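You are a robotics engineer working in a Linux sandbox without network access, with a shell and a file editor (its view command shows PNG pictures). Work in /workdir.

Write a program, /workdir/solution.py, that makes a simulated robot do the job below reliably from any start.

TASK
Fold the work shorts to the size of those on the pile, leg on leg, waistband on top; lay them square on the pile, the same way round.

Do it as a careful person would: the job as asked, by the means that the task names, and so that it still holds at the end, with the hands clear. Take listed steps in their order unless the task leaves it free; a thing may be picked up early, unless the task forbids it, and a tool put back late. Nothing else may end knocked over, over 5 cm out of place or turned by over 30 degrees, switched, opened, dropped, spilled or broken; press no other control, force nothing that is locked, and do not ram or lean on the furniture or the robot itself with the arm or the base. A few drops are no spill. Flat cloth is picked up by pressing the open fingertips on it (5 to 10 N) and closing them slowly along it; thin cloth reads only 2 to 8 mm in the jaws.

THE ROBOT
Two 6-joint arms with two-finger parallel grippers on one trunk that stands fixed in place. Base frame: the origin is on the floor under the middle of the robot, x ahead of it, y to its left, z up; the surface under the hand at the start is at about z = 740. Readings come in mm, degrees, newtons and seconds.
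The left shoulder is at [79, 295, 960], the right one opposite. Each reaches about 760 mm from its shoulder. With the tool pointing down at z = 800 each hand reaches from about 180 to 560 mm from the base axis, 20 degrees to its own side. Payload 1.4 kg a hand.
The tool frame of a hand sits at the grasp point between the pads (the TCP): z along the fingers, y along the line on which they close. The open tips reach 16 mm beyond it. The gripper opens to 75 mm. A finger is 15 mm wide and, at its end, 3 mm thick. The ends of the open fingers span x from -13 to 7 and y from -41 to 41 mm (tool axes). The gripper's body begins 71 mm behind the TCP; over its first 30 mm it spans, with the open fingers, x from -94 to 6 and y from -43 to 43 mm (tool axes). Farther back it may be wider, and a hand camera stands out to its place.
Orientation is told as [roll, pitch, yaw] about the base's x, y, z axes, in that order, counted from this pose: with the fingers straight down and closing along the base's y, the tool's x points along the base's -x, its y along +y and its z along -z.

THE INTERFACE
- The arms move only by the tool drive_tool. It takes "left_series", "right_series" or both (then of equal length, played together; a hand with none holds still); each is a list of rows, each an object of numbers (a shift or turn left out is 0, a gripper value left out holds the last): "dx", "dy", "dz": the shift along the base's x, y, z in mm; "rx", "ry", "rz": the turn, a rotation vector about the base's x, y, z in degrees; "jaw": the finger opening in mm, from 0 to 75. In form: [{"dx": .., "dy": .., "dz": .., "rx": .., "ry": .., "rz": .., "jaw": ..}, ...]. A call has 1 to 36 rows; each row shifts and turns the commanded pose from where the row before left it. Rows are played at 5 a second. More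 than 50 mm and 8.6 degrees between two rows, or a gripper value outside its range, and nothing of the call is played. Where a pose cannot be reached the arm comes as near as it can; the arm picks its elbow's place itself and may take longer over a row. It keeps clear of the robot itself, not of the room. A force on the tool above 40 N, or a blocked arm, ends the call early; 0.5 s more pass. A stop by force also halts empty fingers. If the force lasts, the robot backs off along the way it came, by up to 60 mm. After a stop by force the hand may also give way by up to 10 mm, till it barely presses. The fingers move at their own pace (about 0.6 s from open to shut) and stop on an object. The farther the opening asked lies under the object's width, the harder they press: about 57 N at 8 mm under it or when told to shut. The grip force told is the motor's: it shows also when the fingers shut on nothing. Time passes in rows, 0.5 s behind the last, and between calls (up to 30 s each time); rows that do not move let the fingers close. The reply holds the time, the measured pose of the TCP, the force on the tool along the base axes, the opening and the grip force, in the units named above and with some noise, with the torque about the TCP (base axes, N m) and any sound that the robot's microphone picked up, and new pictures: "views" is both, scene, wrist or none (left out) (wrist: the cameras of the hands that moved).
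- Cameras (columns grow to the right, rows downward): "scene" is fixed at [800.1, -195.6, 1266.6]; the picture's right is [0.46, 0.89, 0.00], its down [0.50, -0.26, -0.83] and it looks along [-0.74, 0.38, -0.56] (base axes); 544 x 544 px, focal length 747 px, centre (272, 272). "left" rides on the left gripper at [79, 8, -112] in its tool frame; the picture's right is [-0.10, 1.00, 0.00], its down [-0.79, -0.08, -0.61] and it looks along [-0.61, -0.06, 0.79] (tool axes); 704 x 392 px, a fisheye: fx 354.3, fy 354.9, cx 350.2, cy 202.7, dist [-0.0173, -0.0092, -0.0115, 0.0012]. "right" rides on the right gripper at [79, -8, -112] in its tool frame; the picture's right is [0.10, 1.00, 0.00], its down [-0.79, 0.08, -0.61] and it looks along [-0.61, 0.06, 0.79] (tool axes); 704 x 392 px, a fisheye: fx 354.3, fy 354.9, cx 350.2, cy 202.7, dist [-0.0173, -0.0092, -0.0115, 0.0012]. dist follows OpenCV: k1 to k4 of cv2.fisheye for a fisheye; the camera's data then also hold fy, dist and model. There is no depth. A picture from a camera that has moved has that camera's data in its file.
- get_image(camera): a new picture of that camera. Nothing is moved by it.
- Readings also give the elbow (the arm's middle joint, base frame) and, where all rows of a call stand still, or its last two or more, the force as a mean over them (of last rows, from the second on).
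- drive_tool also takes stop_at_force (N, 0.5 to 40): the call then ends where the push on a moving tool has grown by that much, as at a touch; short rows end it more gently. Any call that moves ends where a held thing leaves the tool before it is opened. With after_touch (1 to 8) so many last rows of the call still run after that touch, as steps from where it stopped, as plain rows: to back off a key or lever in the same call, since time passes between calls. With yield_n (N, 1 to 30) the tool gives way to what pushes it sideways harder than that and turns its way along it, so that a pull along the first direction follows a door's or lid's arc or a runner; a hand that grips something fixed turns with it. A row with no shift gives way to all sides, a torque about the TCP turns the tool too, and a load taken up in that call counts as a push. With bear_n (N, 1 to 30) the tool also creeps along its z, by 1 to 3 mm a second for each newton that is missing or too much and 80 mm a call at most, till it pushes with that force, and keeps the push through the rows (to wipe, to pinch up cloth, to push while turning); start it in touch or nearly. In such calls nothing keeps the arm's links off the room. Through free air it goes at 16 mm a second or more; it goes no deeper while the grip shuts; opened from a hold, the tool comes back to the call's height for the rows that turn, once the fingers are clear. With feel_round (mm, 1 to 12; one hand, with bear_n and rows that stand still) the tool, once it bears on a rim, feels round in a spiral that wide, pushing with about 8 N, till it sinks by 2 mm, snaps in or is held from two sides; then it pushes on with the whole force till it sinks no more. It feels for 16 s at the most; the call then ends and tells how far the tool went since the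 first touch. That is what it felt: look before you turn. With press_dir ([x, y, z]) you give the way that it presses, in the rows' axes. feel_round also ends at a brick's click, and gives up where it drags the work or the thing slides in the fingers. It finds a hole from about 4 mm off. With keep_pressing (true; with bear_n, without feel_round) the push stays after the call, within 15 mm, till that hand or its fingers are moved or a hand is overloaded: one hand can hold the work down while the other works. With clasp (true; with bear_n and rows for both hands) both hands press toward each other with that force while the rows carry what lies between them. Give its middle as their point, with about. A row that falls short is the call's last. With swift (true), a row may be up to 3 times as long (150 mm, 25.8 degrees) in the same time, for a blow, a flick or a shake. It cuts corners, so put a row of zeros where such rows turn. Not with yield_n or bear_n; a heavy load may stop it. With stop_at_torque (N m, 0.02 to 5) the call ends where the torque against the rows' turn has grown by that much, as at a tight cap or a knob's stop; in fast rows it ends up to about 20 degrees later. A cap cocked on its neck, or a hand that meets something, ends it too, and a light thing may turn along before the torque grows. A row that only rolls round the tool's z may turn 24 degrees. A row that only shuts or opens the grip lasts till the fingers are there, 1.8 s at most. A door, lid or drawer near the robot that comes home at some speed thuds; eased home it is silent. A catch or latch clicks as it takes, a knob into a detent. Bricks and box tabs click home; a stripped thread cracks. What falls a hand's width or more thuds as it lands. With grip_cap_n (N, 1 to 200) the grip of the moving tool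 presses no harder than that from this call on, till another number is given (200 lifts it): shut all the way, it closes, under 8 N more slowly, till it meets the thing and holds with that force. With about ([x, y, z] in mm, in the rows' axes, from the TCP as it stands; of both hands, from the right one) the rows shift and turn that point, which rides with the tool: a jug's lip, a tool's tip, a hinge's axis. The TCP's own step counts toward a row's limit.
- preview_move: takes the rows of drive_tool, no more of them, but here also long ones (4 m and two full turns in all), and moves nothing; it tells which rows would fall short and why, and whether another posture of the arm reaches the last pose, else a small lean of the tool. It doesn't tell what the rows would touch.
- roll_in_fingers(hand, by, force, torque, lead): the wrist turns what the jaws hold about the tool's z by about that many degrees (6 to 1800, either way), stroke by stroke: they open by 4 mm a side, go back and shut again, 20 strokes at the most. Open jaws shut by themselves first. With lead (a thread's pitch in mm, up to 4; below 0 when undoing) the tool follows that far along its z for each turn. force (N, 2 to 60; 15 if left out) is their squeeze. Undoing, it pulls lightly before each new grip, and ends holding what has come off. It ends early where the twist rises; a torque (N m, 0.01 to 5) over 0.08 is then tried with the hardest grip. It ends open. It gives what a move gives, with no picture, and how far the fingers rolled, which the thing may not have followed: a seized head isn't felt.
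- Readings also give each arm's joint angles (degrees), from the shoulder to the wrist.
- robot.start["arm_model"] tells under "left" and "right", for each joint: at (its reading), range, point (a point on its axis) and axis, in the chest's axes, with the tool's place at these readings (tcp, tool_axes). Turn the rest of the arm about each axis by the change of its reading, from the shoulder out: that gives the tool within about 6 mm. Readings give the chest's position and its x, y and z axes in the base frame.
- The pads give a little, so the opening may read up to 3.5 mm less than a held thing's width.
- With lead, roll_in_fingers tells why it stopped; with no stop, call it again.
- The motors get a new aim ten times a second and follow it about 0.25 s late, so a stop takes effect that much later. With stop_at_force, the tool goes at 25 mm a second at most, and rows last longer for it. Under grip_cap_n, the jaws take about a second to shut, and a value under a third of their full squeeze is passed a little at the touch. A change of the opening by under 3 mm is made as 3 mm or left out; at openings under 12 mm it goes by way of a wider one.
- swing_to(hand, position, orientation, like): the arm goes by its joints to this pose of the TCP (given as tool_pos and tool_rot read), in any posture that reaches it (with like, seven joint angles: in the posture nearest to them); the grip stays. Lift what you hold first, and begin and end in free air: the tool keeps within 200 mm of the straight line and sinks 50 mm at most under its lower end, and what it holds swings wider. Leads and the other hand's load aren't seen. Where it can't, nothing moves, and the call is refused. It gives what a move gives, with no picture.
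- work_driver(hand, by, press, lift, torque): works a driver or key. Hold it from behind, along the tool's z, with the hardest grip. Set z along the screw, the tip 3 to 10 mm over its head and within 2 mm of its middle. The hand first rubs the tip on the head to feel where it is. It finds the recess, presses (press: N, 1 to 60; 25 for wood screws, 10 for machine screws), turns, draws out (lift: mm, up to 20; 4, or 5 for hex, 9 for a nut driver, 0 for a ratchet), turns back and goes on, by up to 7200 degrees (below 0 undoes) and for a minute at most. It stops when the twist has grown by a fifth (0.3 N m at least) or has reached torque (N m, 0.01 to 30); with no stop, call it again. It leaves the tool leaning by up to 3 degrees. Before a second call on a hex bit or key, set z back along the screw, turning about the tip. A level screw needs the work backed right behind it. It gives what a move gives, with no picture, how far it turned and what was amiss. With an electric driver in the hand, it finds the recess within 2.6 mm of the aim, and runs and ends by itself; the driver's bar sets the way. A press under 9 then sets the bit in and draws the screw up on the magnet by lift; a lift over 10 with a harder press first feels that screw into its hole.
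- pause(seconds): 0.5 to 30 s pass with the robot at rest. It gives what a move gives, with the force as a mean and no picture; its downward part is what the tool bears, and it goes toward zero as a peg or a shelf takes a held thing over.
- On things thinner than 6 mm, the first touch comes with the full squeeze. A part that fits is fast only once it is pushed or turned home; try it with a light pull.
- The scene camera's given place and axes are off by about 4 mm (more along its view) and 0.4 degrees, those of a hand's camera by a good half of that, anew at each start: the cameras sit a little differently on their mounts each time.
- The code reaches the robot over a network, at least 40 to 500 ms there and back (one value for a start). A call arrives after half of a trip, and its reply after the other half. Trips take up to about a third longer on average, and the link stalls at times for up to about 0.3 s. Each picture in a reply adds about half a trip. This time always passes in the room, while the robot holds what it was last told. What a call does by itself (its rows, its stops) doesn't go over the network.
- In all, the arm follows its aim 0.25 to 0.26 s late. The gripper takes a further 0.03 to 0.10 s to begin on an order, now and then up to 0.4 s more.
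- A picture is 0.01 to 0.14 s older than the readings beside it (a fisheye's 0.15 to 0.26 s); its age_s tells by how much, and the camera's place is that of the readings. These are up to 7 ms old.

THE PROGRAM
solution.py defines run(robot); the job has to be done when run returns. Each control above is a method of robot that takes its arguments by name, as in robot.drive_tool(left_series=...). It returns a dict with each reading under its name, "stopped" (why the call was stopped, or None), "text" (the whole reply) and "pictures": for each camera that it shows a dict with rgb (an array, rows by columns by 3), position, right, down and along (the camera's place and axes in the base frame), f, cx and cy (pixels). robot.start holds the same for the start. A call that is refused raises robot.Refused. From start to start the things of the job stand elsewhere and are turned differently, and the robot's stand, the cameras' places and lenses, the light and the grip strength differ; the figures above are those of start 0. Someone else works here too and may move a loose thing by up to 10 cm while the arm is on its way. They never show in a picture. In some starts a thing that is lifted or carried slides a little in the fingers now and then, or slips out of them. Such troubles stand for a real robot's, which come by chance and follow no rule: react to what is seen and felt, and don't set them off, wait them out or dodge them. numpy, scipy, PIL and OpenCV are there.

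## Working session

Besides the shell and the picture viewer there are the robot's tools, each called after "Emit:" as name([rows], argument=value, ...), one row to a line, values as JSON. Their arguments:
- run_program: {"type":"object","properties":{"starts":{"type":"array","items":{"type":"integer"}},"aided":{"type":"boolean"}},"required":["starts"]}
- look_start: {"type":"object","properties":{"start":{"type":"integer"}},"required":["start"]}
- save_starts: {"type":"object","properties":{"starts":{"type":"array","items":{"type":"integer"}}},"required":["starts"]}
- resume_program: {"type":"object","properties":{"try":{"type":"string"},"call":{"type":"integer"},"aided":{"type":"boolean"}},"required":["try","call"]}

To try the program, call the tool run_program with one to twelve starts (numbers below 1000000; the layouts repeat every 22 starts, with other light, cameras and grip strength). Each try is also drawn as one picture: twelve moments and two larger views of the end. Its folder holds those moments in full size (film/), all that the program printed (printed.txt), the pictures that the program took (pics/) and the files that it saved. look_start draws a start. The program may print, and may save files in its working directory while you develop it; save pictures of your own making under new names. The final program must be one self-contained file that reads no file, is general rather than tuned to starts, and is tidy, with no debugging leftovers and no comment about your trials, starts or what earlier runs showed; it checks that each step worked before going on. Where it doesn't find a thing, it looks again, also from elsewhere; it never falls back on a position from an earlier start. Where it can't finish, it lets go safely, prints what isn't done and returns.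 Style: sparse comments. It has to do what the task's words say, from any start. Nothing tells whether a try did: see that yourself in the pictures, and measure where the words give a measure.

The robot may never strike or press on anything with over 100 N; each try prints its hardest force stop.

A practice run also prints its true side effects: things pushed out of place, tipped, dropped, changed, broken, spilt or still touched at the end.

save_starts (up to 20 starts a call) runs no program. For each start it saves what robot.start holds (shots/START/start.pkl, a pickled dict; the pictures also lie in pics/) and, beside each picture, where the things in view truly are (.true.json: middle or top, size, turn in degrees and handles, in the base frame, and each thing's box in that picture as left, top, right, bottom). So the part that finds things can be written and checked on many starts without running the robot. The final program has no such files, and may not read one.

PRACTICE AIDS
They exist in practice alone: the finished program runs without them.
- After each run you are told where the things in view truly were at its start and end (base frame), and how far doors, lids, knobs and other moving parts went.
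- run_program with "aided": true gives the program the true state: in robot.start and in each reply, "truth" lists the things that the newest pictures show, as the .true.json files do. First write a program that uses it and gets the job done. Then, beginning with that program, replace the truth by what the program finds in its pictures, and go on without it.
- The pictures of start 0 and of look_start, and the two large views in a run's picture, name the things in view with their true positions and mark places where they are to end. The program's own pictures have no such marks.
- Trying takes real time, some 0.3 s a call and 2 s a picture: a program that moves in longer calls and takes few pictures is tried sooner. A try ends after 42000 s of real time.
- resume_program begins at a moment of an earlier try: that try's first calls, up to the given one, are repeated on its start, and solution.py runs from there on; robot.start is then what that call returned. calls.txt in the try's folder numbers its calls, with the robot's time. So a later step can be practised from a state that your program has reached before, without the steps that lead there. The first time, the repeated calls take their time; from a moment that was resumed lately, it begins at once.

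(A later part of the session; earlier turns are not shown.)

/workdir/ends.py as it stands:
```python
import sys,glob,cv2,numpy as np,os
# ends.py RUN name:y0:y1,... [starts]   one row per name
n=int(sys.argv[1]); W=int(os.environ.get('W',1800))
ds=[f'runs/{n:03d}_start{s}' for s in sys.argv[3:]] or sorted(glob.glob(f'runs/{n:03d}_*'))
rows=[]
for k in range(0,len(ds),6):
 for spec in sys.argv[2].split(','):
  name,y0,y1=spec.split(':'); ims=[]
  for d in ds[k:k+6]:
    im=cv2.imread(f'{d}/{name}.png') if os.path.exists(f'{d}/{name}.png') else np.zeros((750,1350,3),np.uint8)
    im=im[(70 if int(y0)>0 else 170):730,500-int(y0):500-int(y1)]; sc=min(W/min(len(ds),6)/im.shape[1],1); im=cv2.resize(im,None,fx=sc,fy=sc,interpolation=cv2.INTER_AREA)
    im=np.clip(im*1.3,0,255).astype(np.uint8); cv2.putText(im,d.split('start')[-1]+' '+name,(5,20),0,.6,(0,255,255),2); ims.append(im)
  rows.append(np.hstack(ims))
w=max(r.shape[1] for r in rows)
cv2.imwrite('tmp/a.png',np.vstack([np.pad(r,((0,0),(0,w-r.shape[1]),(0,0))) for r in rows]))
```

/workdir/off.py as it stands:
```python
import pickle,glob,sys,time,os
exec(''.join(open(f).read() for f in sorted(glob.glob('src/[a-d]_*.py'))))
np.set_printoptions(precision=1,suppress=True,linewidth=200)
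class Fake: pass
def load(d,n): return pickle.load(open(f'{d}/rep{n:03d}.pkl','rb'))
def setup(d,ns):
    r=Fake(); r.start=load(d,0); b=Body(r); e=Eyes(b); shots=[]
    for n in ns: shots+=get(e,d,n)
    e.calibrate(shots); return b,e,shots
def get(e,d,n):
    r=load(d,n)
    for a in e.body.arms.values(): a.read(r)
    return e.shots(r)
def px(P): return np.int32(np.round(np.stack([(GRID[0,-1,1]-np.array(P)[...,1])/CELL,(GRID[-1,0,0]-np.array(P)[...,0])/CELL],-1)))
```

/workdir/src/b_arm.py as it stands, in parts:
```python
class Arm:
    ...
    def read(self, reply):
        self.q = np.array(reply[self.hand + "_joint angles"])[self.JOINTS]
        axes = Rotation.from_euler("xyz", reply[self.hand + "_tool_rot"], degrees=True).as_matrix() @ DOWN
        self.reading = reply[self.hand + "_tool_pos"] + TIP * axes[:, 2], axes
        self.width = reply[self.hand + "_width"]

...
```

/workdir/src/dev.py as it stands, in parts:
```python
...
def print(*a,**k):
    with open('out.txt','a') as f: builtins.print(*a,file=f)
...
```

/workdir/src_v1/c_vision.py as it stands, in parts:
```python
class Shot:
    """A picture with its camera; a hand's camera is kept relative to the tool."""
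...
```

```bash
cd /workdir; for k in 14 36 58 80 102 3 25 2 0 6 9 11; do echo "== $k"; grep -h "HALF\|^half\|REL\|alpha\|DRAG\|!!\|span\|^#.*gap -\?[0-9]* [a-zA-Z]" runs/019_start$k/out.txt | cut -c1-190; done; python3 ends.py 19 half:380:-220,end:-270:-790 14 36 58 80 102 3 25 2 0 6 9 11
```

```text
== 14
span 376.3562866852669
half [166.2 139.8] 21.41671889792641 1.0
HALF [[-5, -300], [4, -314], [481, -189], [467, -167], [463, 6]] 767.0
span 210.7165340649054
alpha 29 short -7.105427357601002e-15 gam 0
REL [[312, -164], [299, -186], [329, -47], [307, -28], [227, 112]] 832.0 C [[29, 6], [171, -254], [312, -164], [227, 112]] [426.0, -531.0, 764.0] -88.0
REL [[178, -290], [160, -302], [259, -203], [261, -172], [265, -8]] 820.0 C [[19, -3], [2, -282], [178, -290], [263, -5]] [426.0, -532.0, 764.0] -88.0
REL [[186, -292], [168, -303], [263, -200], [262, -171], [264, -7]] 830.0 C [[17, -3], [25, -293], [186, -292], [262, -5]] [426.0, -532.0, 764.0] -88.0
REL [[187, -293], [168, -304], [264, -199], [262, -171], [264, -7]] 804.0 C [[-3, -4], [-14, -276], [187, -293], [261, -5]] [426.0, -531.0, 764.0] -88.0
== 36
span 378.58633419778715
half [169.1 142.2] 22.446913391349042 1.0
HALF [[5, -305], [23, -303], [467, -190], [472, -175], [462, 1]] 773.0
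span 228.80214553579006
alpha 28 short 0.0 gam 15
REL [[270, -239], [217, -249], [335, -87], [333, -95], [270, 77]] 877.0 C [[45, 0], [122, -245], [270, -239], [270, 77]] [426.0, -531.0, 764.0] -88.0
REL [[195, -305], [186, -275], [263, -192], [276, -193], [280, -8]] 821.0 C [[17, -22], [22, -272], [195, -305], [280, -8]] [426.0, -531.0, 764.0] -88.0
REL [[201, -305], [188, -275], [264, -191], [276, -191], [279, -7]] 830.0 C [[17, -20], [39, -276], [196, -311], [279, -7]] [426.0, -532.0, 764.0] -88.0
REL [[201, -306], [189, -276], [265, -192], [276, -192], [279, -8]] 810.0 C [[16, -7], [1, -261], [196, -312], [279, -8]] [426.0, -531.0, 764.0] -88.0
== 58
span 376.3209888226065
half [168.2 146.4] 20.13794446742955 0.962882096069869
HALF [[-2, -311], [7, -321], [480, -185], [461, -173], [460, 0]] 766.0
#33 t 100.1 real 615 rows 5 gap 140 stopped in row 2 (left hand): the held thing left the tool; the commanded pose is now the measured one
span 248.33756672265312
alpha 26 short 2.1316282072803006e-14 gam 26
REL [[28, 228], [43, 222], [409, 482], [392, 492], [346, 658]] 779.0 C [[-84, 487], [43, 222], [409, 482], [346, 658]] [426.0, -531.0, 764.0] -88.0
REL [[28, 229], [43, 223], [410, 483], [392, 493], [346, 659]] 779.0 C [[-84, 488], [43, 223], [410, 483], [346, 659]] [426.0, -532.0, 763.0] -88.0
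REL [[28, 229], [43, 223], [410, 483], [392, 493], [346, 659]] 779.0 C [[-84, 488], [43, 223], [410, 483], [346, 659]] [426.0, -532.0, 764.0] -88.0
== 80
span 379.3742670696148
half [168.4 144.9] 20.625827023214654 1.0
HALF [[4, -306], [6, -313], [481, -185], [472, -168], [465, 8]] 770.0
span 207.53726174722772
alpha 27 short -2.842170943040401e-14 gam 0
REL [[381, -88], [360, -115], [409, 44], [413, 62], [334, 207]] 821.0 C [[106, 87], [225, -160], [381, -88], [334, 207]] [426.0, -531.0, 764.0] -88.0
REL [[297, -168], [282, -182], [366, -67], [370, -51], [362, 115]] 825.0 C [[106, 93], [114, -176], [297, -168], [362, 115]] [426.0, -531.0, 764.0] -88.0
REL [[297, -168], [282, -182], [366, -66], [369, -51], [362, 116]] 825.0 C [[88, 101], [115, -176], [297, -168], [362, 116]] [426.0, -532.0, 764.0] -88.0
REL [[268, -207], [255, -220], [339, -104], [340, -89], [331, 78]] 832.0 C [[59, 61], [88, -217], [268, -207], [331, 78]] [426.0, -532.0, 764.0] -88.0
REL [[240, -243], [227, -255], [315, -143], [313, -121], [307, 44]] 831.0 C [[36, 37], [59, -249], [240, -243], [307, 44]] [426.0, -532.0, 764.0] -88.0
REL [[213, -280], [198, -293], [286, -179], [298, -157], [286, 7]] 831.0 C [[7, -1], [30, -285], [213, -280], [286, 7]] [426.0, -532.0, 764.0] -88.0
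REL [[213, -280], [198, -293], [287, -179], [298, -157], [286, 7]] 801.0 C [[7, -1], [23, -288], [208, -285], [286, 7]] [426.0, -532.0, 764.0] -88.0
== 102
span 377.8587266213537
half [171.2 149.9] 20.18566502556644 1.0
HALF [[2, -313], [5, -322], [481, -193], [464, -174], [463, 2]] 768.0
    !! left hand out of reach, approached as far as the arm can: row 15 (row 15: the arm would meet the other arm; short by 10.0 mm and 1.0 degrees)
    !! right hand out of reach, approached as far as the arm can: row 15 (row 15: the arm would meet the other arm; short by 26.0 mm and 2.0 degrees)
    !! left hand out of reach, approached as far as the arm can: row 1 (row 1: the arm would meet the other arm; short by 43.0 mm and 5.0 degrees)
    !! right hand out of reach, approached as far as the arm can: row 1 (row 1: the arm would meet the other arm; short by 18.0 mm and 1.0 degrees)
#30 t 101.3 real 597 rows 12 gap 2 stopped in row 1 (left hand): the arm was blocked (hand on the other arm); the commanded pose is now the measured one
    !! left hand out of reach, approached as far as the arm can: row 1 (row 1: the arm would meet the other arm; short by 8.0 mm and 2.0 degrees)
    !! right hand out of reach, approached as far as the arm can: row 1 (row 1: the arm would meet the other arm; short by 13.0 mm and 1.0 degrees)
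    !! left hand out of reach, approached as far as the arm can: row 11 (row 11: the arm would meet the other arm; short by 3.0 mm and 0.0 degrees)
span 160.9446633902582
alpha 35 short 214.0 gam 15
    !! left hand out of reach, approached as far as the arm can: row 12 (row 12: the arm is stretched; short by 13.0 mm and 2.0 degrees)
REL [[8, 235], [13, 227], [425, 498], [404, 511], [347, 677]] 768.0 C [[-81, 502], [13, 227], [425, 498], [347, 677]] [426.0, -531.0, 764.0] -88.0
REL [[8, 235], [13, 227], [425, 498], [404, 511], [347, 677]] 768.0 C [[-81, 502], [13, 227], [425, 498], [347, 677]] [426.0, -531.0, 764.0] -88.0
REL [[8, 235], [13, 227], [425, 498], [404, 511], [347, 677]] 768.0 C [[-81, 502], [13, 227], [425, 498], [347, 677]] [426.0, -531.0, 764.0] -88.0
REL [[8, 235], [13, 227], [425, 498], [404, 511], [347, 677]] 768.0 C [[-81, 502], [13, 227], [425, 498], [347, 677]] [426.0, -531.0, 764.0] -88.0
REL [[8, 235], [13, 227], [425, 498], [404, 511], [347, 677]] 768.0 C [[-81, 502], [13, 227], [425, 498], [347, 677]] [426.0, -531.0, 764.0] -88.0
REL [[8, 235], [13, 227], [425, 498], [404, 511], [347, 677]] 768.0 C [[-81, 502], [13, 227], [425, 498], [347, 677]] [426.0, -531.0, 764.0] -88.0
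REL [[8, 235], [13, 227], [425, 498], [404, 511], [347, 677]] 768.0 C [[-81, 502], [13, 227], [425, 498], [347, 677]] [426.0, -531.0, 764.0] -88.0
== 3
span 376.07349788033133
half [163.  138.5] 21.32934473075156 0.9976580796252927
HALF [[2, -299], [9, -318], [486, -194], [471, -168], [473, 2]] 770.0
span 212.81916026650404
alpha 39 short 8.000000000000018 gam 0
REL [[315, -119], [301, -149], [351, 17], [333, 24], [236, 161]] 822.0 C [[33, 3], [206, -209], [351, 17], [234, 160]] [446.0, -542.0, 764.0] -95.0
REL [[166, -287], [139, -303], [255, -211], [264, -179], [288, -26]] 820.0 C [[-12, -264], [166, -287], [289, -20], [28, 8]] [446.0, -542.0, 764.0] -95.0
REL [[173, -290], [145, -306], [257, -209], [265, -178], [288, -25]] 828.0 C [[24, -286], [173, -290], [287, -20], [18, 5]] [446.0, -542.0, 764.0] -95.0
REL [[174, -289], [146, -306], [259, -209], [266, -178], [287, -25]] 798.0 C [[-25, -261], [174, -289], [287, -20], [12, 10]] [446.0, -542.0, 764.0] -95.0
== 25
span 377.0823064148071
half [161.9 152.8] 19.780858049343998 1.0
HALF [[5, -314], [13, -314], [484, -194], [475, -171], [470, 1]] 766.0
#34 t 105.5 real 729 rows 3 gap 131 stopped in row 3 (left hand): the held thing left the tool; the commanded pose is now the measured one
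span 239.94760871116438
alpha 39 short 1.9999999999999751 gam 25
REL [[290, -209], [240, -200], [384, -151], [380, -142], [401, 38]] 912.0 C [[176, -211], [384, -151], [401, 38], [197, 19]] [446.0, -542.0, 764.0] -95.0
REL [[184, -310], [129, -258], [266, -279], [265, -257], [334, -103]] 824.0 C [[-2, -271], [266, -279], [334, -103], [122, -41]] [446.0, -542.0, 764.0] -95.0
REL [[193, -313], [131, -261], [271, -277], [268, -256], [335, -100]] 831.0 C [[29, -287], [271, -277], [335, -100], [118, -45]] [446.0, -542.0, 764.0] -95.0
REL [[194, -313], [132, -261], [272, -277], [269, -256], [335, -100]] 812.0 C [[-1, -278], [272, -277], [335, -100], [119, -44]] [446.0, -542.0, 764.0] -95.0
== 2
span 377.29884483472625
half [166.2 135.7] 23.32342115500254 1.0
HALF [[-19, -288], [3, -309], [475, -176], [455, -182], [458, -5]] 770.0
span 208.87522104477213
alpha 13 short -2.842170943040401e-14 gam 13
REL [[243, -266], [167, -283], [313, -164], [295, -182], [292, 1]] 870.0 C [[36, -5], [72, -279], [243, -266], [294, 10]] [338.0, -514.0, 764.0] -86.0
REL [[218, -275], [172, -295], [281, -186], [266, -199], [276, -17]] 831.0 C [[23, -9], [18, -281], [218, -275], [278, -8]] [338.0, -514.0, 764.0] -86.0
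REL [[218, -275], [170, -296], [280, -186], [265, -199], [276, -17]] 802.0 C [[7, -3], [4, -286], [213, -279], [278, -8]] [338.0, -514.0, 764.0] -86.0
== 0
    !! left hand out of reach, approached as far as the arm can: row 7 (row 7: the arm would meet the other arm; short by 28.0 mm and 1.0 degrees)
    !! left hand out of reach, approached as far as the arm can: row 3 (row 3: the arm would meet the other arm; short by 9.0 mm and 0.0 degrees)
    !! right hand out of reach, approached as far as the arm can: row 2 (row 2: the arm would meet the other arm; short by 11.0 mm and 0.0 degrees)
span 382.44226294267145
    !! right hand out of reach, approached as far as the arm can: row 2 (row 2: the arm would meet the other arm; short by 15.0 mm and 1.0 degrees)
half [159.3 154.7] 21.009309492713065 1.0
HALF [[-7, -308], [3, -313], [473, -185], [465, -163], [455, 10]] 769.0
span 252.86086471125742
alpha 11 short 1.0658141036401503e-14 gam 10
REL [[33, 79], [152, -294], [307, -361], [490, -21], [408, -195]] 870.0 C [[84, -322], [307, -361], [490, -21], [33, 79]] [331.0, -448.0, 764.0] -99.0
REL [[35, 83], [137, -306], [267, -381], [472, -56], [376, -218]] 832.0 C [[26, -314], [267, -381], [472, -56], [35, 83]] [331.0, -448.0, 764.0] -99.0
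#43 t 126.3 real 815 rows 8 gap 212 stopped in row 5 (right hand): the arm was blocked; the commanded pose is now the measured one
REL [[35, 83], [137, -306], [269, -379], [473, -54], [377, -217]] 809.0 C [[14, -303], [269, -379], [473, -54], [35, 83]] [331.0, -448.0, 764.0] -99.0
== 6
span 377.0124716999945
half [160.4 155.2] 19.75256438711588 1.0
HALF [[0, -315], [10, -313], [484, -180], [472, -181], [462, 1]] 765.0
    !! right hand out of reach, approached as far as the arm can: row 13 (row 13: the arm would meet the other arm; short by 5.0 mm and 0.0 degrees)
#29 t 96.5 real 597 rows 4 gap -11 stopped in row 1 (left hand): the arm was blocked (hand on the other arm); the commanded pose is now the measured one
    !! left hand out of reach, approached as far as the arm can: row 1 (row 1: the arm would meet the other arm; short by 39.0 mm and 5.0 degrees)
    !! right hand out of reach, approached as far as the arm can: row 1 (row 1: the arm would meet the other arm; short by 34.0 mm and 1.0 degrees)
    !! right hand out of reach, approached as far as the arm can: row 3 (row 3: the arm would meet the other arm; short by 5.0 mm and 0.0 degrees)
    !! left hand out of reach, approached as far as the arm can: row 1 (row 1: the arm would meet the other arm; short by 8.0 mm and 1.0 degrees)
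    !! right hand out of reach, approached as far as the arm can: row 1 (row 1: the arm would meet the other arm; short by 16.0 mm and 1.0 degrees)
span 72.11529743778884
alpha 23 short 154.0 gam 0
    !! left hand out of reach, approached as far as the arm can: row 12 (row 12: the arm is stretched; short by 4.0 mm and 1.0 degrees)
== 9
DRAG 105 [-0.3  1. ] [193.5  30.5] -0.6334591954119699 0.969187675070028
span 376.2770938485396
half [161.  138.7] 21.390540744788925 1.0
HALF [[12, -316], [7, -314], [485, -197], [484, -173], [474, -3]] 762.0
span 214.40193229217888
alpha 45 short 8.0 gam 15
REL [[380, -59], [338, -65], [435, 102], [428, 114], [319, 252]] 882.0 C [[128, 123], [333, -99], [435, 102], [315, 253]] [437.0, -601.0, 764.0] -93.0
REL [[300, -153], [284, -140], [381, -48], [381, -30], [365, 143]] 821.0 C [[129, 122], [130, -149], [300, -153], [362, 147]] [437.0, -601.0, 764.0] -93.0
REL [[301, -153], [284, -140], [380, -48], [380, -30], [363, 142]] 820.0 C [[103, 120], [142, -162], [301, -153], [360, 146]] [437.0, -601.0, 764.0] -93.0
REL [[283, -200], [275, -192], [346, -93], [344, -74], [328, 96]] 830.0 C [[71, 75], [111, -208], [283, -200], [326, 100]] [437.0, -601.0, 764.0] -93.0
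REL [[253, -242], [246, -234], [319, -134], [315, -114], [303, 56]] 829.0 C [[46, 39], [66, -236], [253, -242], [303, 56]] [437.0, -601.0, 764.0] -93.0
REL [[220, -285], [212, -278], [292, -178], [293, -157], [277, 14]] 829.0 C [[14, -2], [46, -287], [220, -285], [275, 18]] [437.0, -601.0, 764.0] -93.0
REL [[219, -285], [212, -278], [292, -178], [293, -157], [277, 14]] 808.0 C [[12, -4], [23, -280], [219, -285], [275, 18]] [437.0, -601.0, 764.0] -93.0
== 11
DRAG 60 [0.1 1. ] [180.1  -9.6] -1.3331214227735573 0.8909348441926346
span 376.1422656277515
half [163.8 151.7] 20.295207921376786 0.9107142857142857
HALF [[28, -319], [5, -317], [483, -204], [476, -182], [475, -12]] 764.0
span 210.58957527754137
alpha 24 short -7.105427357601002e-15 gam 0
REL [[389, -105], [373, -117], [423, 24], [414, 46], [349, 194]] 832.0 C [[129, 106], [231, -163], [389, -105], [346, 202]] [457.0, -582.0, 764.0] -79.0
REL [[304, -170], [296, -171], [372, -70], [367, -44], [363, 117]] 818.0 C [[125, 110], [115, -165], [304, -170], [362, 126]] [457.0, -582.0, 764.0] -79.0
REL [[304, -171], [296, -171], [371, -70], [366, -45], [361, 117]] 818.0 C [[104, 106], [115, -167], [304, -171], [360, 125]] [457.0, -582.0, 764.0] -79.0
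REL [[275, -218], [272, -219], [337, -114], [327, -89], [322, 73]] 827.0 C [[66, 57], [81, -214], [275, -218], [322, 80]] [457.0, -582.0, 764.0] -79.0
REL [[242, -258], [240, -259], [310, -155], [304, -127], [298, 33]] 826.0 C [[37, 24], [49, -250], [242, -258], [297, 35]] [457.0, -582.0, 764.0] -79.0
REL [[208, -301], [206, -302], [277, -197], [278, -170], [270, -8]] 827.0 C [[7, -17], [16, -290], [208, -301], [269, -1]] [457.0, -582.0, 764.0] -79.0
#58 t 165.5 real 1154 rows 8 gap 298 stopped in row 4 (right hand): the arm was blocked; the commanded pose is now the measured one
REL [[208, -302], [205, -302], [278, -196], [278, -170], [270, -8]] 811.0 C [[5, -18], [8, -294], [208, -302], [269, -1]] [457.0, -582.0, 764.0] -79.0
```

View /workdir/tmp/a.png

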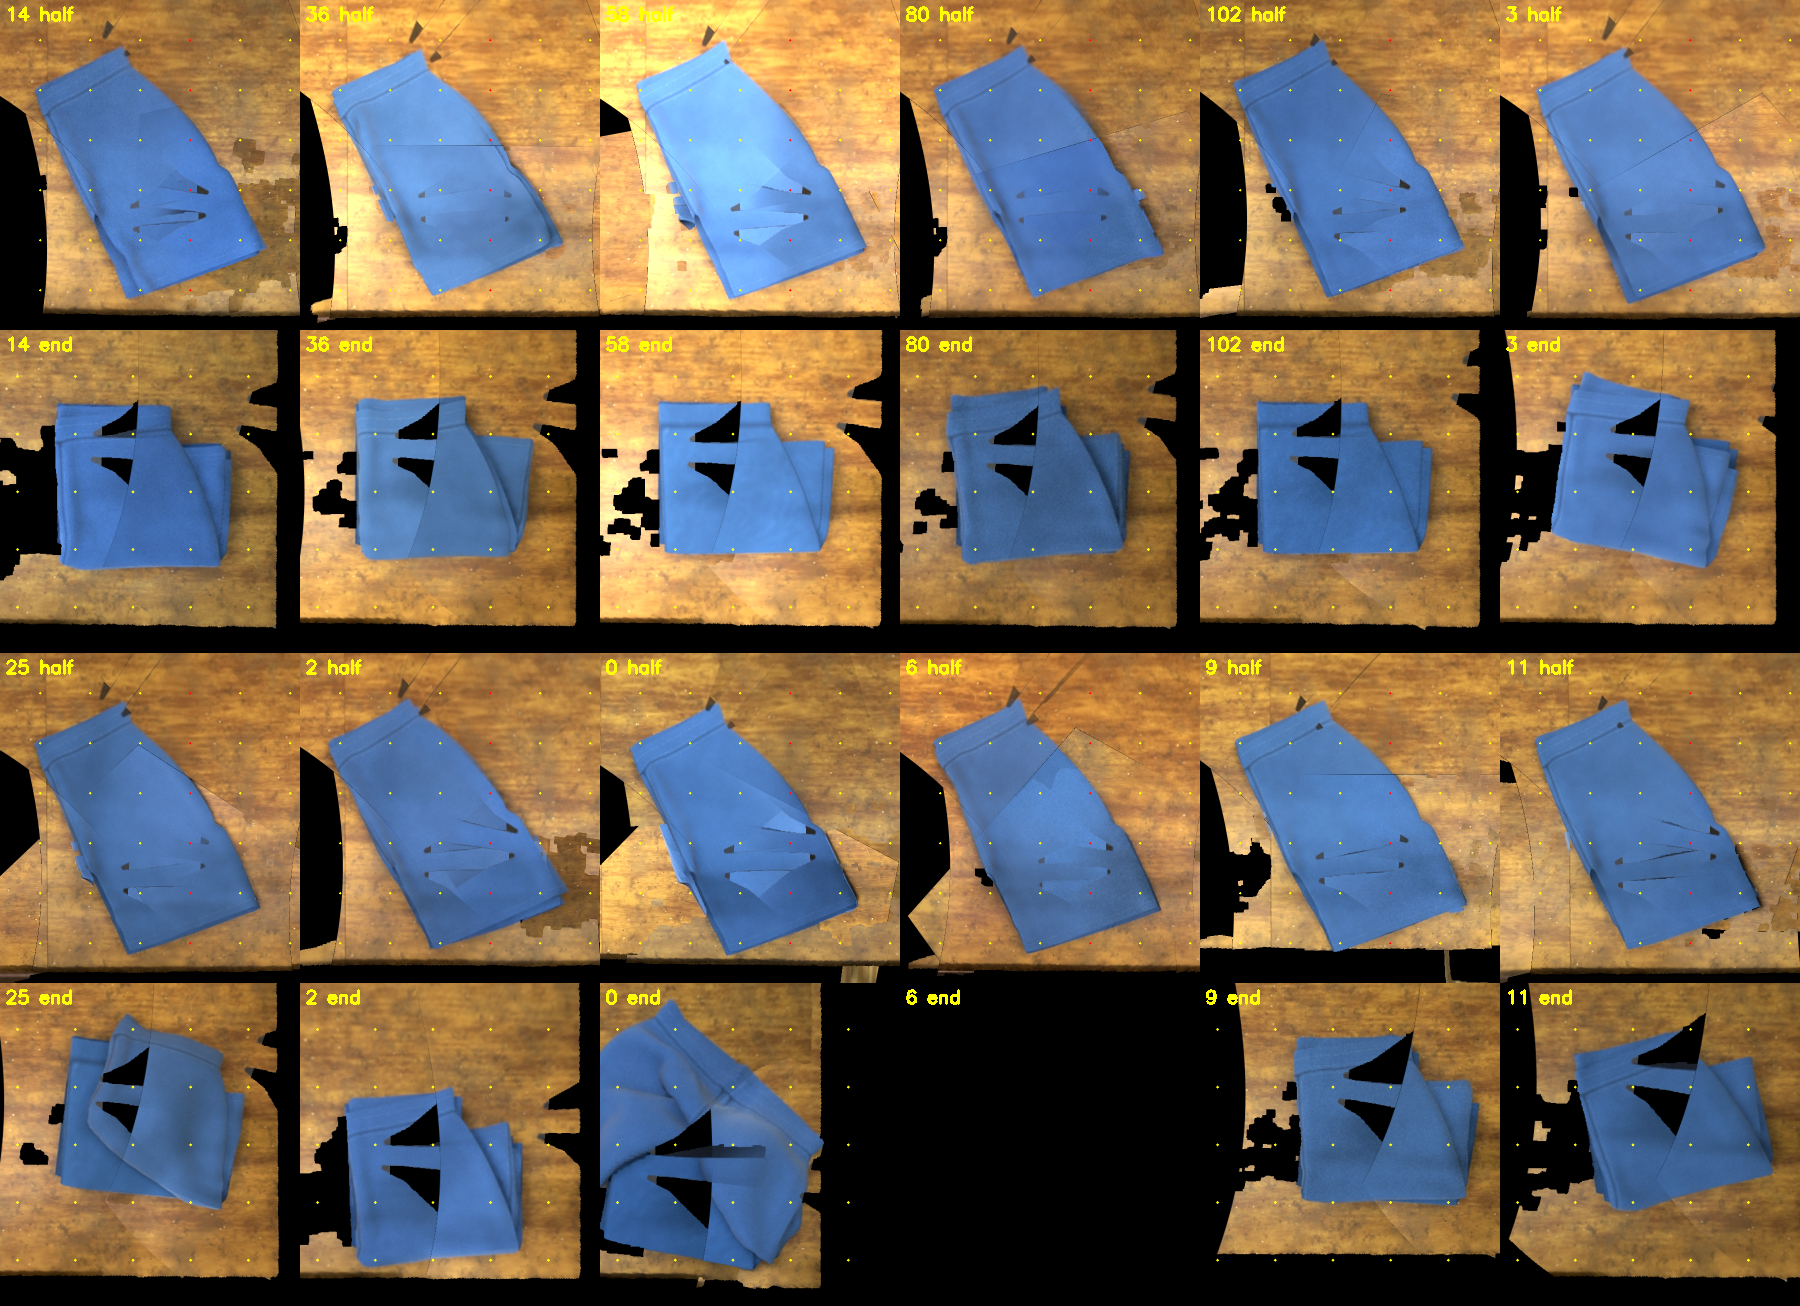

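```bash
cd /workdir && grep -h "{'left': np" runs/019_start{14,36,58,80,102,3,25,2,0,6,9,11}/out.txt; grep -B12 -A4 "blocked" runs/019_start11/out.txt | grep -v "   T" | cut -c1-200; grep -B14 -A4 "blocked" runs/019_start0/out.txt | grep -v "   T" | cut -c1-200; grep -B4 -A1 "meet" runs/019_start0/out.txt | grep -v "   T" | cut -c1-200; ls runs/019_start0/pics | grep png | tr '\n' ' '
```

```text
{'left': np.float64(-30.068631982167492), 'right': -245}
{'left': np.float64(-23.95769766545687), 'right': -255}
{'left': np.float64(-10.375081499046647), 'right': -255}
{'left': np.float64(-33.054535713646544), 'right': -245}
{'left': np.float64(-322.16721347809624), 'right': -245}
{'left': np.float64(-25.750086301580836), 'right': -245}
{'left': np.float64(-17.972611296232156), 'right': -255}
{'left': np.float64(-29.463898024638176), 'right': -245}
{'left': np.float64(-12.42781033187187), 'right': -245}
{'left': np.float64(-317.9555759103132), 'right': -245}
{'left': np.float64(-28.74100011791844), 'right': -245}
{'left': np.float64(-31.166387784673425), 'right': -245}
REL [[275, -218], [272, -219], [337, -114], [327, -89], [322, 73]] 827.0 C [[66, 57], [81, -214], [275, -218], [322, 80]] [457.0, -582.0, 764.0] -79.0
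#55 t 160.9 real 1123 rows 5 gap 302 
    r [ 394.1 -638.7  801.9] err[1.9 2.1 2.9][-0.  -0.5  0.1] F[-1.5, 7.6, 0.2] w7.7 g14.4
REL [[242, -258], [240, -259], [310, -155], [304, -127], [298, 33]] 826.0 C [[37, 24], [49, -250], [242, -258], [297, 35]] [457.0, -582.0, 764.0] -79.0
#56 t 162.6 real 1136 rows 5 gap 305 
    r [ 371.3 -684.1  804.2] err[3.2 0.4 5.2][-0.7 -0.6 -0. ] F[-1.8, 8.6, -0.9] w7.7 g14.4
REL [[208, -301], [206, -302], [277, -197], [278, -170], [270, -8]] 827.0 C [[7, -17], [16, -290], [208, -301], [269, -1]] [457.0, -582.0, 764.0] -79.0
#57 t 164.0 real 1145 rows 2 gap 299 
    r [ 368.5 -688.8  806.9] err[ 0.5 -4.3  8. ][-1.2 -0.7 -0.1] F[-0.3, 6.2, 0.9] w34.8 g0.1
#58 t 165.5 real 1154 rows 8 gap 298 stopped in row 4 (right hand): the arm was blocked; the commanded pose is now the measured one
    r [ 352.7 -680.5  807.3] err[  19.    10.7 -101.7][0.8 0.6 1.2] F[-0.9, -1.3, -0.1] w34.8 g0.1
#59 t 167.7 real 1157 rows 7 gap 294 
    l [401.7 -95.1 884.7] err[  1.8   4.9 -15.3][ 1.2 -0.3 -0.3] F[2.9, -3.6, 1.0] w14.4 g0.1
REL [[35, 83], [137, -306], [267, -381], [472, -56], [376, -218]] 832.0 C [[26, -314], [267, -381], [472, -56], [35, 83]] [331.0, -448.0, 764.0] -99.0
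#39 t 118.4 real 779 rows 2 gap 77 
    l [ 245.6 -287.4  821.7] err[-3.1 -0.1 22.7][-0.9 -0.7  0.9] F[-1.8, 5.1, 1.7] w34.9 g0.0
#40 t 121.0 real 802 rows 9 gap 136 
    l [ 260.1 -197.5  918.2] err[-2.6  0.9  9.2][-0.1 -0.5  1.3] F[0.7, -3.0, -1.6] w34.9 g0.1
#41 t 122.3 real 812 rows 2 gap 136 
    r [ 210.2 -543.5  810.1] err[ 1.4 -6.3 11. ][-0.1  0.3  0.2] F[0.4, -1.1, 1.8] w34.9 g0.0
#42 t 124.6 real 813 rows 8 gap 135 
    r [ 173.9 -546.2  916.3] err[ -0.3 -14.5   7.3][-1.4  1.1  0.2] F[1.6, 0.3, -3.3] w34.9 g0.0
#43 t 126.3 real 815 rows 8 gap 212 stopped in row 5 (right hand): the arm was blocked; the commanded pose is now the measured one
    l [ 336.9 -158.3  918.8] err[-63.3 -58.5  18.8][ -2.7 -13.8 -20.7] F[2.7, -4.2, 1.7] w14.0 g0.0
    r [ 233.4 -533.   966.5] err[-97.7 -25.1 -23.6][-3.  -8.2 -5.9] F[-1.5, 4.0, -1.6] w14.0 g0.1
#44 t 129.7 real 819 rows 8 gap 253 
#13 t 36.7 real 175 rows 8 gap 36 
    r [260.7  75.5 790.5] err[-0.1 -2.5  3.5][-0.2  0.1  0.1] F[0.6, 0.1, 1.8] w75.1 g0.0
    l [632.3  95.3 805.4] err[-11.8  19.8  18.4][ 0.5  1.6 -1.5] F[-8.9, 4.3, 0.4] w75.1 g0.0
    !! left hand out of reach, approached as far as the arm can: row 7 (row 7: the arm would meet the other arm; short by 28.0 mm and 1.0 degrees)
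[60, 250, 250]
#14 t 39.4 real 178 rows 4 gap 32 
    l [643.8  84.8 778.4] err[-0.4  9.  18.4][0.3 0.2 0.6] F[-9.6, 4.3, 0.3] w75.1 g0.0
    r [255.6  77.1 758.8] err[-5.  -0.9 -1.2][-0.7  0.9 -1.3] F[-0.1, -1.3, 2.1] w72.0 g0.2
    !! left hand out of reach, approached as far as the arm can: row 3 (row 3: the arm would meet the other arm; short by 9.0 mm and 0.0 degrees)
--
#17 t 50.5 real 328 rows 4 gap 25 
    l [645.6  72.2 747.1] err[  0.7  -0.9 -26.6][ 0.  -0.1  0.5] F[-1.9, 1.2, 4.0] w7.4 g19.5
    r [259.4  77.3 741.1] err[  0.4  -0.2 -29.6][0.  0.1 1.3] F[1.7, 2.1, 8.9] w4.9 g8.2
    !! right hand out of reach, approached as far as the arm can: row 2 (row 2: the arm would meet the other arm; short by 11.0 mm and 0.0 degrees)
--
PLAN {'right': ([340.0, -270.0, 1032.0], [37.0, 6.0, -18.0]), 'left': ([655.0, -65.0, 960.0], [19.0, 43.0, -42.0])}
#18 t 51.9 real 350 rows 27 gap 31 
    l [634.5  80.5 750.5] err[ -20.9  145.3 -209.5][ 42.5  13.2 -35.1] F[9.0, -3.2, -1.7] w7.4 g19.3
    r [260.5  65.6 746.6] err[ -79.5  335.2 -285.4][ 11.8  16.8 -36.5] F[2.3, 4.7, -2.3] w4.5 g6.7
    !! right hand out of reach, approached as far as the arm can: row 2 (row 2: the arm would meet the other arm; short by 15.0 mm and 1.0 degrees)
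000_left.png 000_right.png 000_scene.png 001_left.png 001_right.png 002_left.png 002_right.png 002_scene.png 003_left.png 003_right.png 004_left.png 004_right.png 004_scene.png 015_left.png 015_right.png 015_scene.png 021_left.png 021_right.png 021_scene.png 024_scene.png 029_left.png 029_right.png 029_scene.png 030_left.png 030_right.png 030_scene.png 031_right.png 031_scene.png 033_left.png 033_right.png 033_scene.png 042_left.png 042_right.png 042_scene.png 044_left.png 044_right.png 052_left.png 052_right.png 052_scene.png 053_left.png 053_right.png 053_scene.png 
```

```bash
cd /workdir && cat > t13.py <<'EOF'
exec(open('off.py').read())
rows=[]
for k in (58,102,0,6):
    d=f'runs/019_start{k}'; ns=sorted(int(f[-7:-4]) for f in glob.glob(d+'/rep*.pkl')); n=[n for n in ns if n>21][1]
    r=load(d,n); s=Shot(r['pictures']['left']); r2=load(d,n-1); s2=Shot(r2['pictures']['right'])
    def v(s):
        m=np.zeros_like(s.rgb); m[s.cloth]=(0,0,255); m[s.wood]=(200,120,0); return np.hstack([s.rgb,m])
    rows.append(cv2.resize(np.hstack([v(s),v(s2)]),None,fx=.64,fy=.64,interpolation=cv2.INTER_AREA))
cv2.imwrite('tmp/a.png',np.vstack(rows)[...,::-1])
EOF
python3 t13.py; python3 - <<'EOF'
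import pickle,numpy as np
np.set_printoptions(precision=1,suppress=True,linewidth=200)
for k,n in ((11,58),(0,43)):
    L=pickle.load(open(f'/workdir/runs/019_start{k}/log.pkl','rb'))
    for i in (n-2,n-1): print(L[i]['right_joint angles'],L[i]['st']['right'][:2])
    print(np.array([[r[c] for c in ('dx','dy','dz','rx','ry','rz')] for r in L[n-1]['series']['right']])); print(L[n-1]['text'][:600])
EOF
```

```text
[-65.2, 57.8, 0.0, 61.9, 48.2, 56.8, 19.9] (array([-65. ,  58.9,  61.6,  48.8,  57. ,  20. ]), array([-65.7,  59.4,  60.6,  48.6,  56.8,  19.3]))
[-66.3, 57.6, 0.0, 62.0, 52.3, 56.8, 17.0] (array([-69. ,  52.6,  47.9,  71.4,  56.4,  15.2]), array([-69.3,  51.9,  47.1,  72. ,  55.8,  14.6]))
[[-12.    0.2  13.7  -0.2  -0.1   0.1]
 [-12.1   0.2   5.8   0.5   0.2   0.1]
 [-11.   -2.4   8.2  -0.1  -0.1   0. ]
 [  1.8  -2.9  21.8  -0.8  -0.4   0.1]
 [ -0.1   1.4  17.5   0.2   0.    0. ]
 [ -0.1   1.4  17.5   0.2   0.    0. ]
 [ -0.1   1.5  17.5   0.2   0.    0. ]
 [ -0.1   1.5  17.5   0.2  -0.    0. ]]
t: 165.5
left_tool_pos: [400.2, -100.9, 913.7]
left_tool_rot: [2.3, -37.7, -63.2]
left_contact_force: [-0.7, 0.3, 0.1]
left_ft_torque: [-0.02, 0.0, 0.01]
left_width: 14.4
left_finger_force: 0.1
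left_joint angles: [48.6, 33.9, 0.0, 80.9, 28.0, 83.4, -11.6]
left_elbow: [170.8, 175.0, 1179.1]
right_tool_pos: [343.2, -692.4, 822.4]
right_tool_rot: [34.0, 1.4, -80.5]
right_contact_force: [-0.9, -1.3, -0.1]
right_ft_torque: [0.08, 0.05, 0.04]
right_width: 34.8
right_finger_force: 0.1
right_joint angles: [-66.3, 57.6, 0.0, 62.0, 52.3, 56.8, 17.0]
right_elbow: [157.9, -522.9, 1101.1]
right joints allo
[-88.0, 0.7, 0.0, 120.6, 51.7, 57.1, 11.9] (array([-88.5,  -0.6, 124.2,  50.8,  56. ,  11.7]), array([-88.9,  -1.2, 123.4,  51.4,  55.4,  11.1]))
[-73.3, 8.6, 0.0, 100.0, 71.6, 61.9, 22.6] (array([-52.8,  19.1,  80. ,  80.6,  68.4,  38.5]), array([-52.5,  19.8,  79.2,  81.2,  69. ,  39.1]))
[[21.  -3.9  6.8  4.6  2.9  1.3]
 [21.8 -2.8 12.8  2.4  2.   1.7]
 [23.   0.1 12.3  2.1  2.2  1.7]
 [23.7  3.2 11.8  1.8  2.4  1.6]
 [24.   6.4 11.3  1.5  2.5  1.6]
 [23.7  9.7 10.6  1.1  2.6  1.6]
 [23.  12.9  9.9  0.8  2.7  1.5]
 [ 0.   0.   0.   0.   0.   0. ]]
t: 126.3
left_tool_pos: [330.7, -136.1, 920.1]
left_tool_rot: [13.3, -36.9, -86.8]
left_contact_force: [2.7, -4.2, 1.7]
left_ft_torque: [0.03, -0.02, 0.06]
left_width: 14.0
left_finger_force: 0.0
left_joint angles: [58.7, 29.2, 0.0, 87.6, 24.6, 85.9, -22.2]
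left_elbow: [137.0, 172.9, 1191.0]
right_tool_pos: [226.5, -531.6, 987.3]
right_tool_rot: [26.2, 10.6, -93.5]
right_contact_force: [-1.5, 4.0, -1.6]
right_ft_torque: [0.19, 0.03, 0.0]
right_width: 14.0
right_finger_force: 0.1
right_joint angles: [-73.3, 8.6, 0.0, 100.0, 71.6, 61.9, 22.6]
right_elbow: [76.9, -357.0, 1220.8]
left joints allow
```

View /workdir/tmp/a.png

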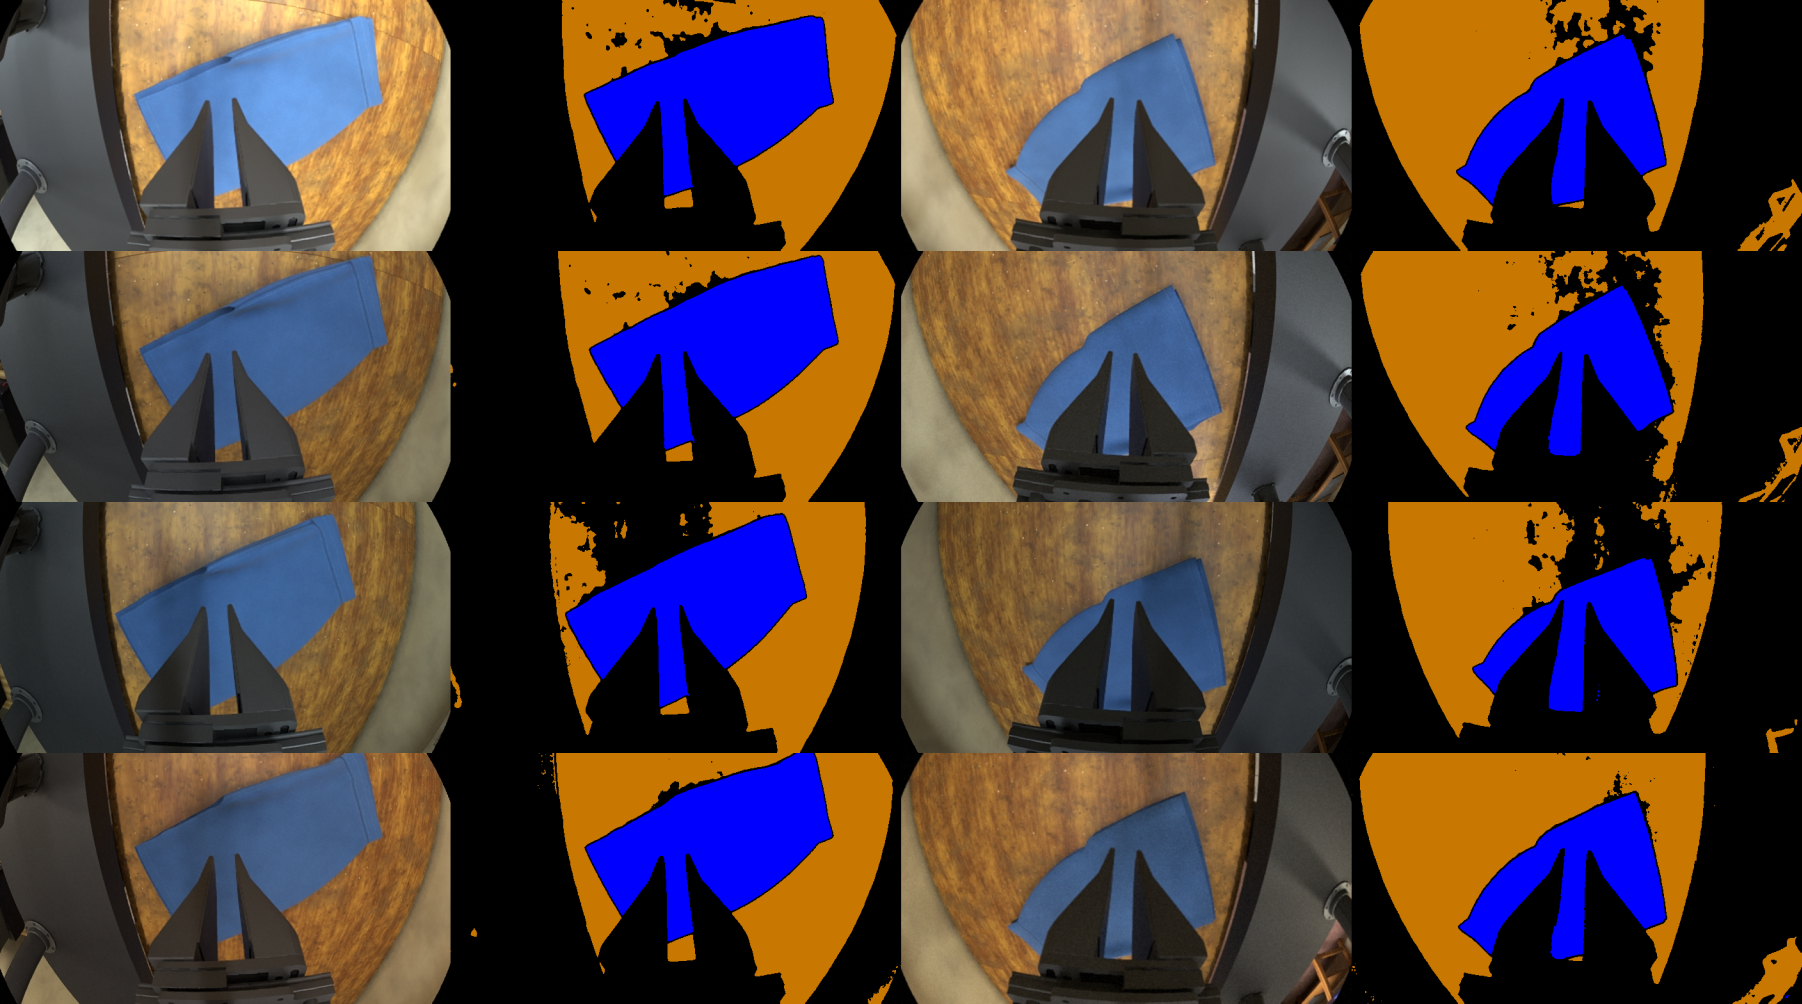

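```bash
cd /workdir && grep -H "blocked" runs/*/out.txt | cut -c1-200; python3 - <<'EOF'
import pickle,numpy as np
for k,n in ((11,58),(0,43),(58,33)):
    L=pickle.load(open(f'/workdir/runs/019_start{k}/log.pkl','rb'))
    print(L[n-1]['text'][560:]); print('---')
EOF
grep -A12 "^#30" runs/019_start58/out.txt | cut -c1-170;  grep -A16 "^#30" runs/019_start25/out.txt | cut -c1-170
```

```text
runs/007_start0/out.txt:#15 t 45.7 real 45 rows 8 stopped in row 7 (right hand): the arm was blocked; the commanded pose is now the measured one
runs/009_start0/out.txt:#7 t 21.5 real 28 rows 36 stopped in row 2 (left hand): the arm was blocked (arm near the other arm); the commanded pose is now the measured one
runs/009_start8/out.txt:#6 t 22.8 real 29 rows 9 stopped in row 1 (left hand): the arm was blocked (arm near the other arm); the commanded pose is now the measured one
runs/013_start5/out.txt:#39 t 137.8 real 1105 rows 10 gap 34 stopped in row 10 (right hand): the arm was blocked; the commanded pose is now the measured one
runs/013_start5/out.txt:#40 t 139.4 real 1107 rows 9 gap 77 stopped in row 3 (right hand): the arm was blocked; the commanded pose is now the measured one
runs/019_start0/out.txt:#43 t 126.3 real 815 rows 8 gap 212 stopped in row 5 (right hand): the arm was blocked; the commanded pose is now the measured one
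runs/019_start102/out.txt:#30 t 101.3 real 597 rows 12 gap 2 stopped in row 1 (left hand): the arm was blocked (hand on the other arm); the commanded pose is now the measured one
runs/019_start11/out.txt:#58 t 165.5 real 1154 rows 8 gap 298 stopped in row 4 (right hand): the arm was blocked; the commanded pose is now the measured one
runs/019_start6/out.txt:#29 t 96.5 real 597 rows 4 gap -11 stopped in row 1 (left hand): the arm was blocked (hand on the other arm); the commanded pose is now the measured one
157.9, -522.9, 1101.1]
right joints allow a turn about the tool's z of: [100.0, -140.0]
the right forearm leant on something, up to 11 N
chest position: [0.1, -0.1, 960.0]
chest axes: [[1.0, -0.0001, 0.0], [0.0001, 1.0, 0.0], [0.0, 0.0, 1.0]]
stops so far: 1
stopped in row 4 (right hand): the arm was blocked; the commanded pose is now the measured one
---
[76.9, -357.0, 1220.8]
left joints allow a turn about the tool's z of: [90.0, -140.0]
right joints allow a turn about the tool's z of: [100.0, -150.0]
the right forearm leant on something, up to 35 N
chest position: [0.1, 0.5, 960.0]
chest axes: [[1.0, 0.0, 0.0], [0.0, 1.0, -0.0003], [0.0, 0.0003, 1.0]]
stops so far: 1
stopped in row 5 (right hand): the arm was blocked; the commanded pose is now the measured one
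---
ght_joint angles: [31.0, 55.6, 0.0, 73.6, 50.4, 90.5, 102.1]
right_elbow: [263.9, -177.1, 1109.0]
left joints allow a turn about the tool's z of: [50.0, -200.0]
right joints allow a turn about the tool's z of: [10.0, -230.0]
chest position: [0.0, 0.1, 960.0]
chest axes: [[1.0, 0.0, 0.0002], [0.0, 1.0, 0.0], [-0.0002, 0.0, 1.0]]
stopped in row 2 (left hand): the held thing left the tool; the commanded pose is now the measured one
---
#30 t 95.3 real 566 rows 2 gap 139 
    l [355.5 206.7 760.4] err[-8.9 -0.6 -1.6][0.3 1.7 0.1] F[1.2, 0.1, 1.8] w75.0 g0.0
    r [446.9 -25.6 764. ] err[-1.6 -3.1  2. ][-0.4  0.2  0.1] F[0.6, -0.8, 1.9] w75.0 g0.1
   T [[273, -146, 742], [285, -153, 743], [683, 138, 759], [661, 143, 743]] neck [600 305 745] top 766.0 open 0.52
#31 t 96.2 real 572 rows 1 gap 137 
    l [363.4 206.7 759.1] err[-0.9 -0.6 -2.9][-0.   0.2 -0.1] F[-2.9, -1.6, 2.7] w75.0 g0.1
    r [450.5 -22.  761. ] err[ 2.   0.5 -1.1][ 0.3 -0.3 -0.2] F[-6.4, -5.1, 0.9] w75.0 g0.1
   T [[273, -146, 742], [285, -153, 743], [683, 138, 759], [661, 143, 743]] neck [600 305 745] top 767.0 open 0.52
#32 t 97.7 real 586 rows 4 gap 141 
    l [353.7 210.9 742.8] err[-10.6   3.6  -1.3][ 0.8  1.6 -0. ] F[-5.5, 1.9, 16.8] w74.6 g0.1
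    r [440.3 -28.7 737.5] err[-8.2 -6.2 -6.6][-1.1  1.9 -0.2] F[0.7, -0.1, 10.4] w75.0 g0.0
   T [[274, -146, 742], [286, -153, 744], [683, 138, 760], [661, 143, 743]] neck [600 305 745] top 762.0 open 0.52
#33 t 100.1 real 615 rows 5 gap 140 stopped in row 2 (left hand): the held thing left the tool; the commanded pose is now the measured one
#30 t 93.2 real 592 rows 2 gap 136 
    l [353.4 208.3 760.1] err[-7.5  3.  -1.9][0.2 1.6 0.2] F[0.5, -0.1, 3.2] w75.2 g0.0
    r [438.4 -21.8 763.5] err[-2.6 -4.   1.5][-0.7  0.3  0. ] F[0.7, -1.0, 1.1] w74.8 g0.0
   T [[273, -141, 742], [280, -138, 746], [683, 134, 755], [667, 153, 743]] neck [604 313 747] top 766.0 open 0.51
#31 t 94.2 real 597 rows 1 gap 130 
    l [364.  205.7 763.3] err[3.1 0.3 1.3][-0.  -1.1 -0.1] F[-2.7, 0.0, 1.9] w75.2 g0.2
    r [440.6 -17.3 761. ] err[-0.4  0.5 -1. ][ 0.1  0.1 -0.2] F[-5.3, -3.6, 0.8] w74.8 g0.0
   T [[273, -141, 742], [280, -138, 746], [683, 134, 755], [667, 153, 743]] neck [604 313 747] top 766.0 open 0.51
#32 t 95.6 real 607 rows 4 gap 135 
    l [348.5 208.9 741.6] err[-12.3   3.6  -2.5][0.9 2.6 0.4] F[-4.1, 2.8, 18.5] w74.8 g0.0
    r [434.3 -22.3 742. ] err[-6.7 -4.5 -2.1][-0.9  1.2 -0.2] F[2.9, -0.3, 12.6] w74.8 g0.1
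   T [[273, -141, 742], [280, -138, 746], [682, 133, 756], [667, 153, 743]] neck [604 312 747] top 763.0 open 0.51
#33 t 103.5 real 707 rows 5 gap 128 
    l [354.3 212.  741.1] err[-6.6  6.6 -2.9][0.8 1.5 1.1] F[-3.1, 5.4, 15.1] w0.0 g44.5
    r [433.7 -18.7 741.8] err[-7.3 -0.9 -2.2][-0.   1.3 -0.1] F[0.5, -0.6, 10.2] w8.8 g29.0
   T [[318, -144, 742], [325, -142, 750], [669, 105, 756], [657, 126, 743]] neck [611 291 747] top 773.0 open 0.47
#34 t 105.5 real 729 rows 3 gap 131 stopped in row 3 (left hand): the held thing left the tool; the commanded pose is now the measured one
```

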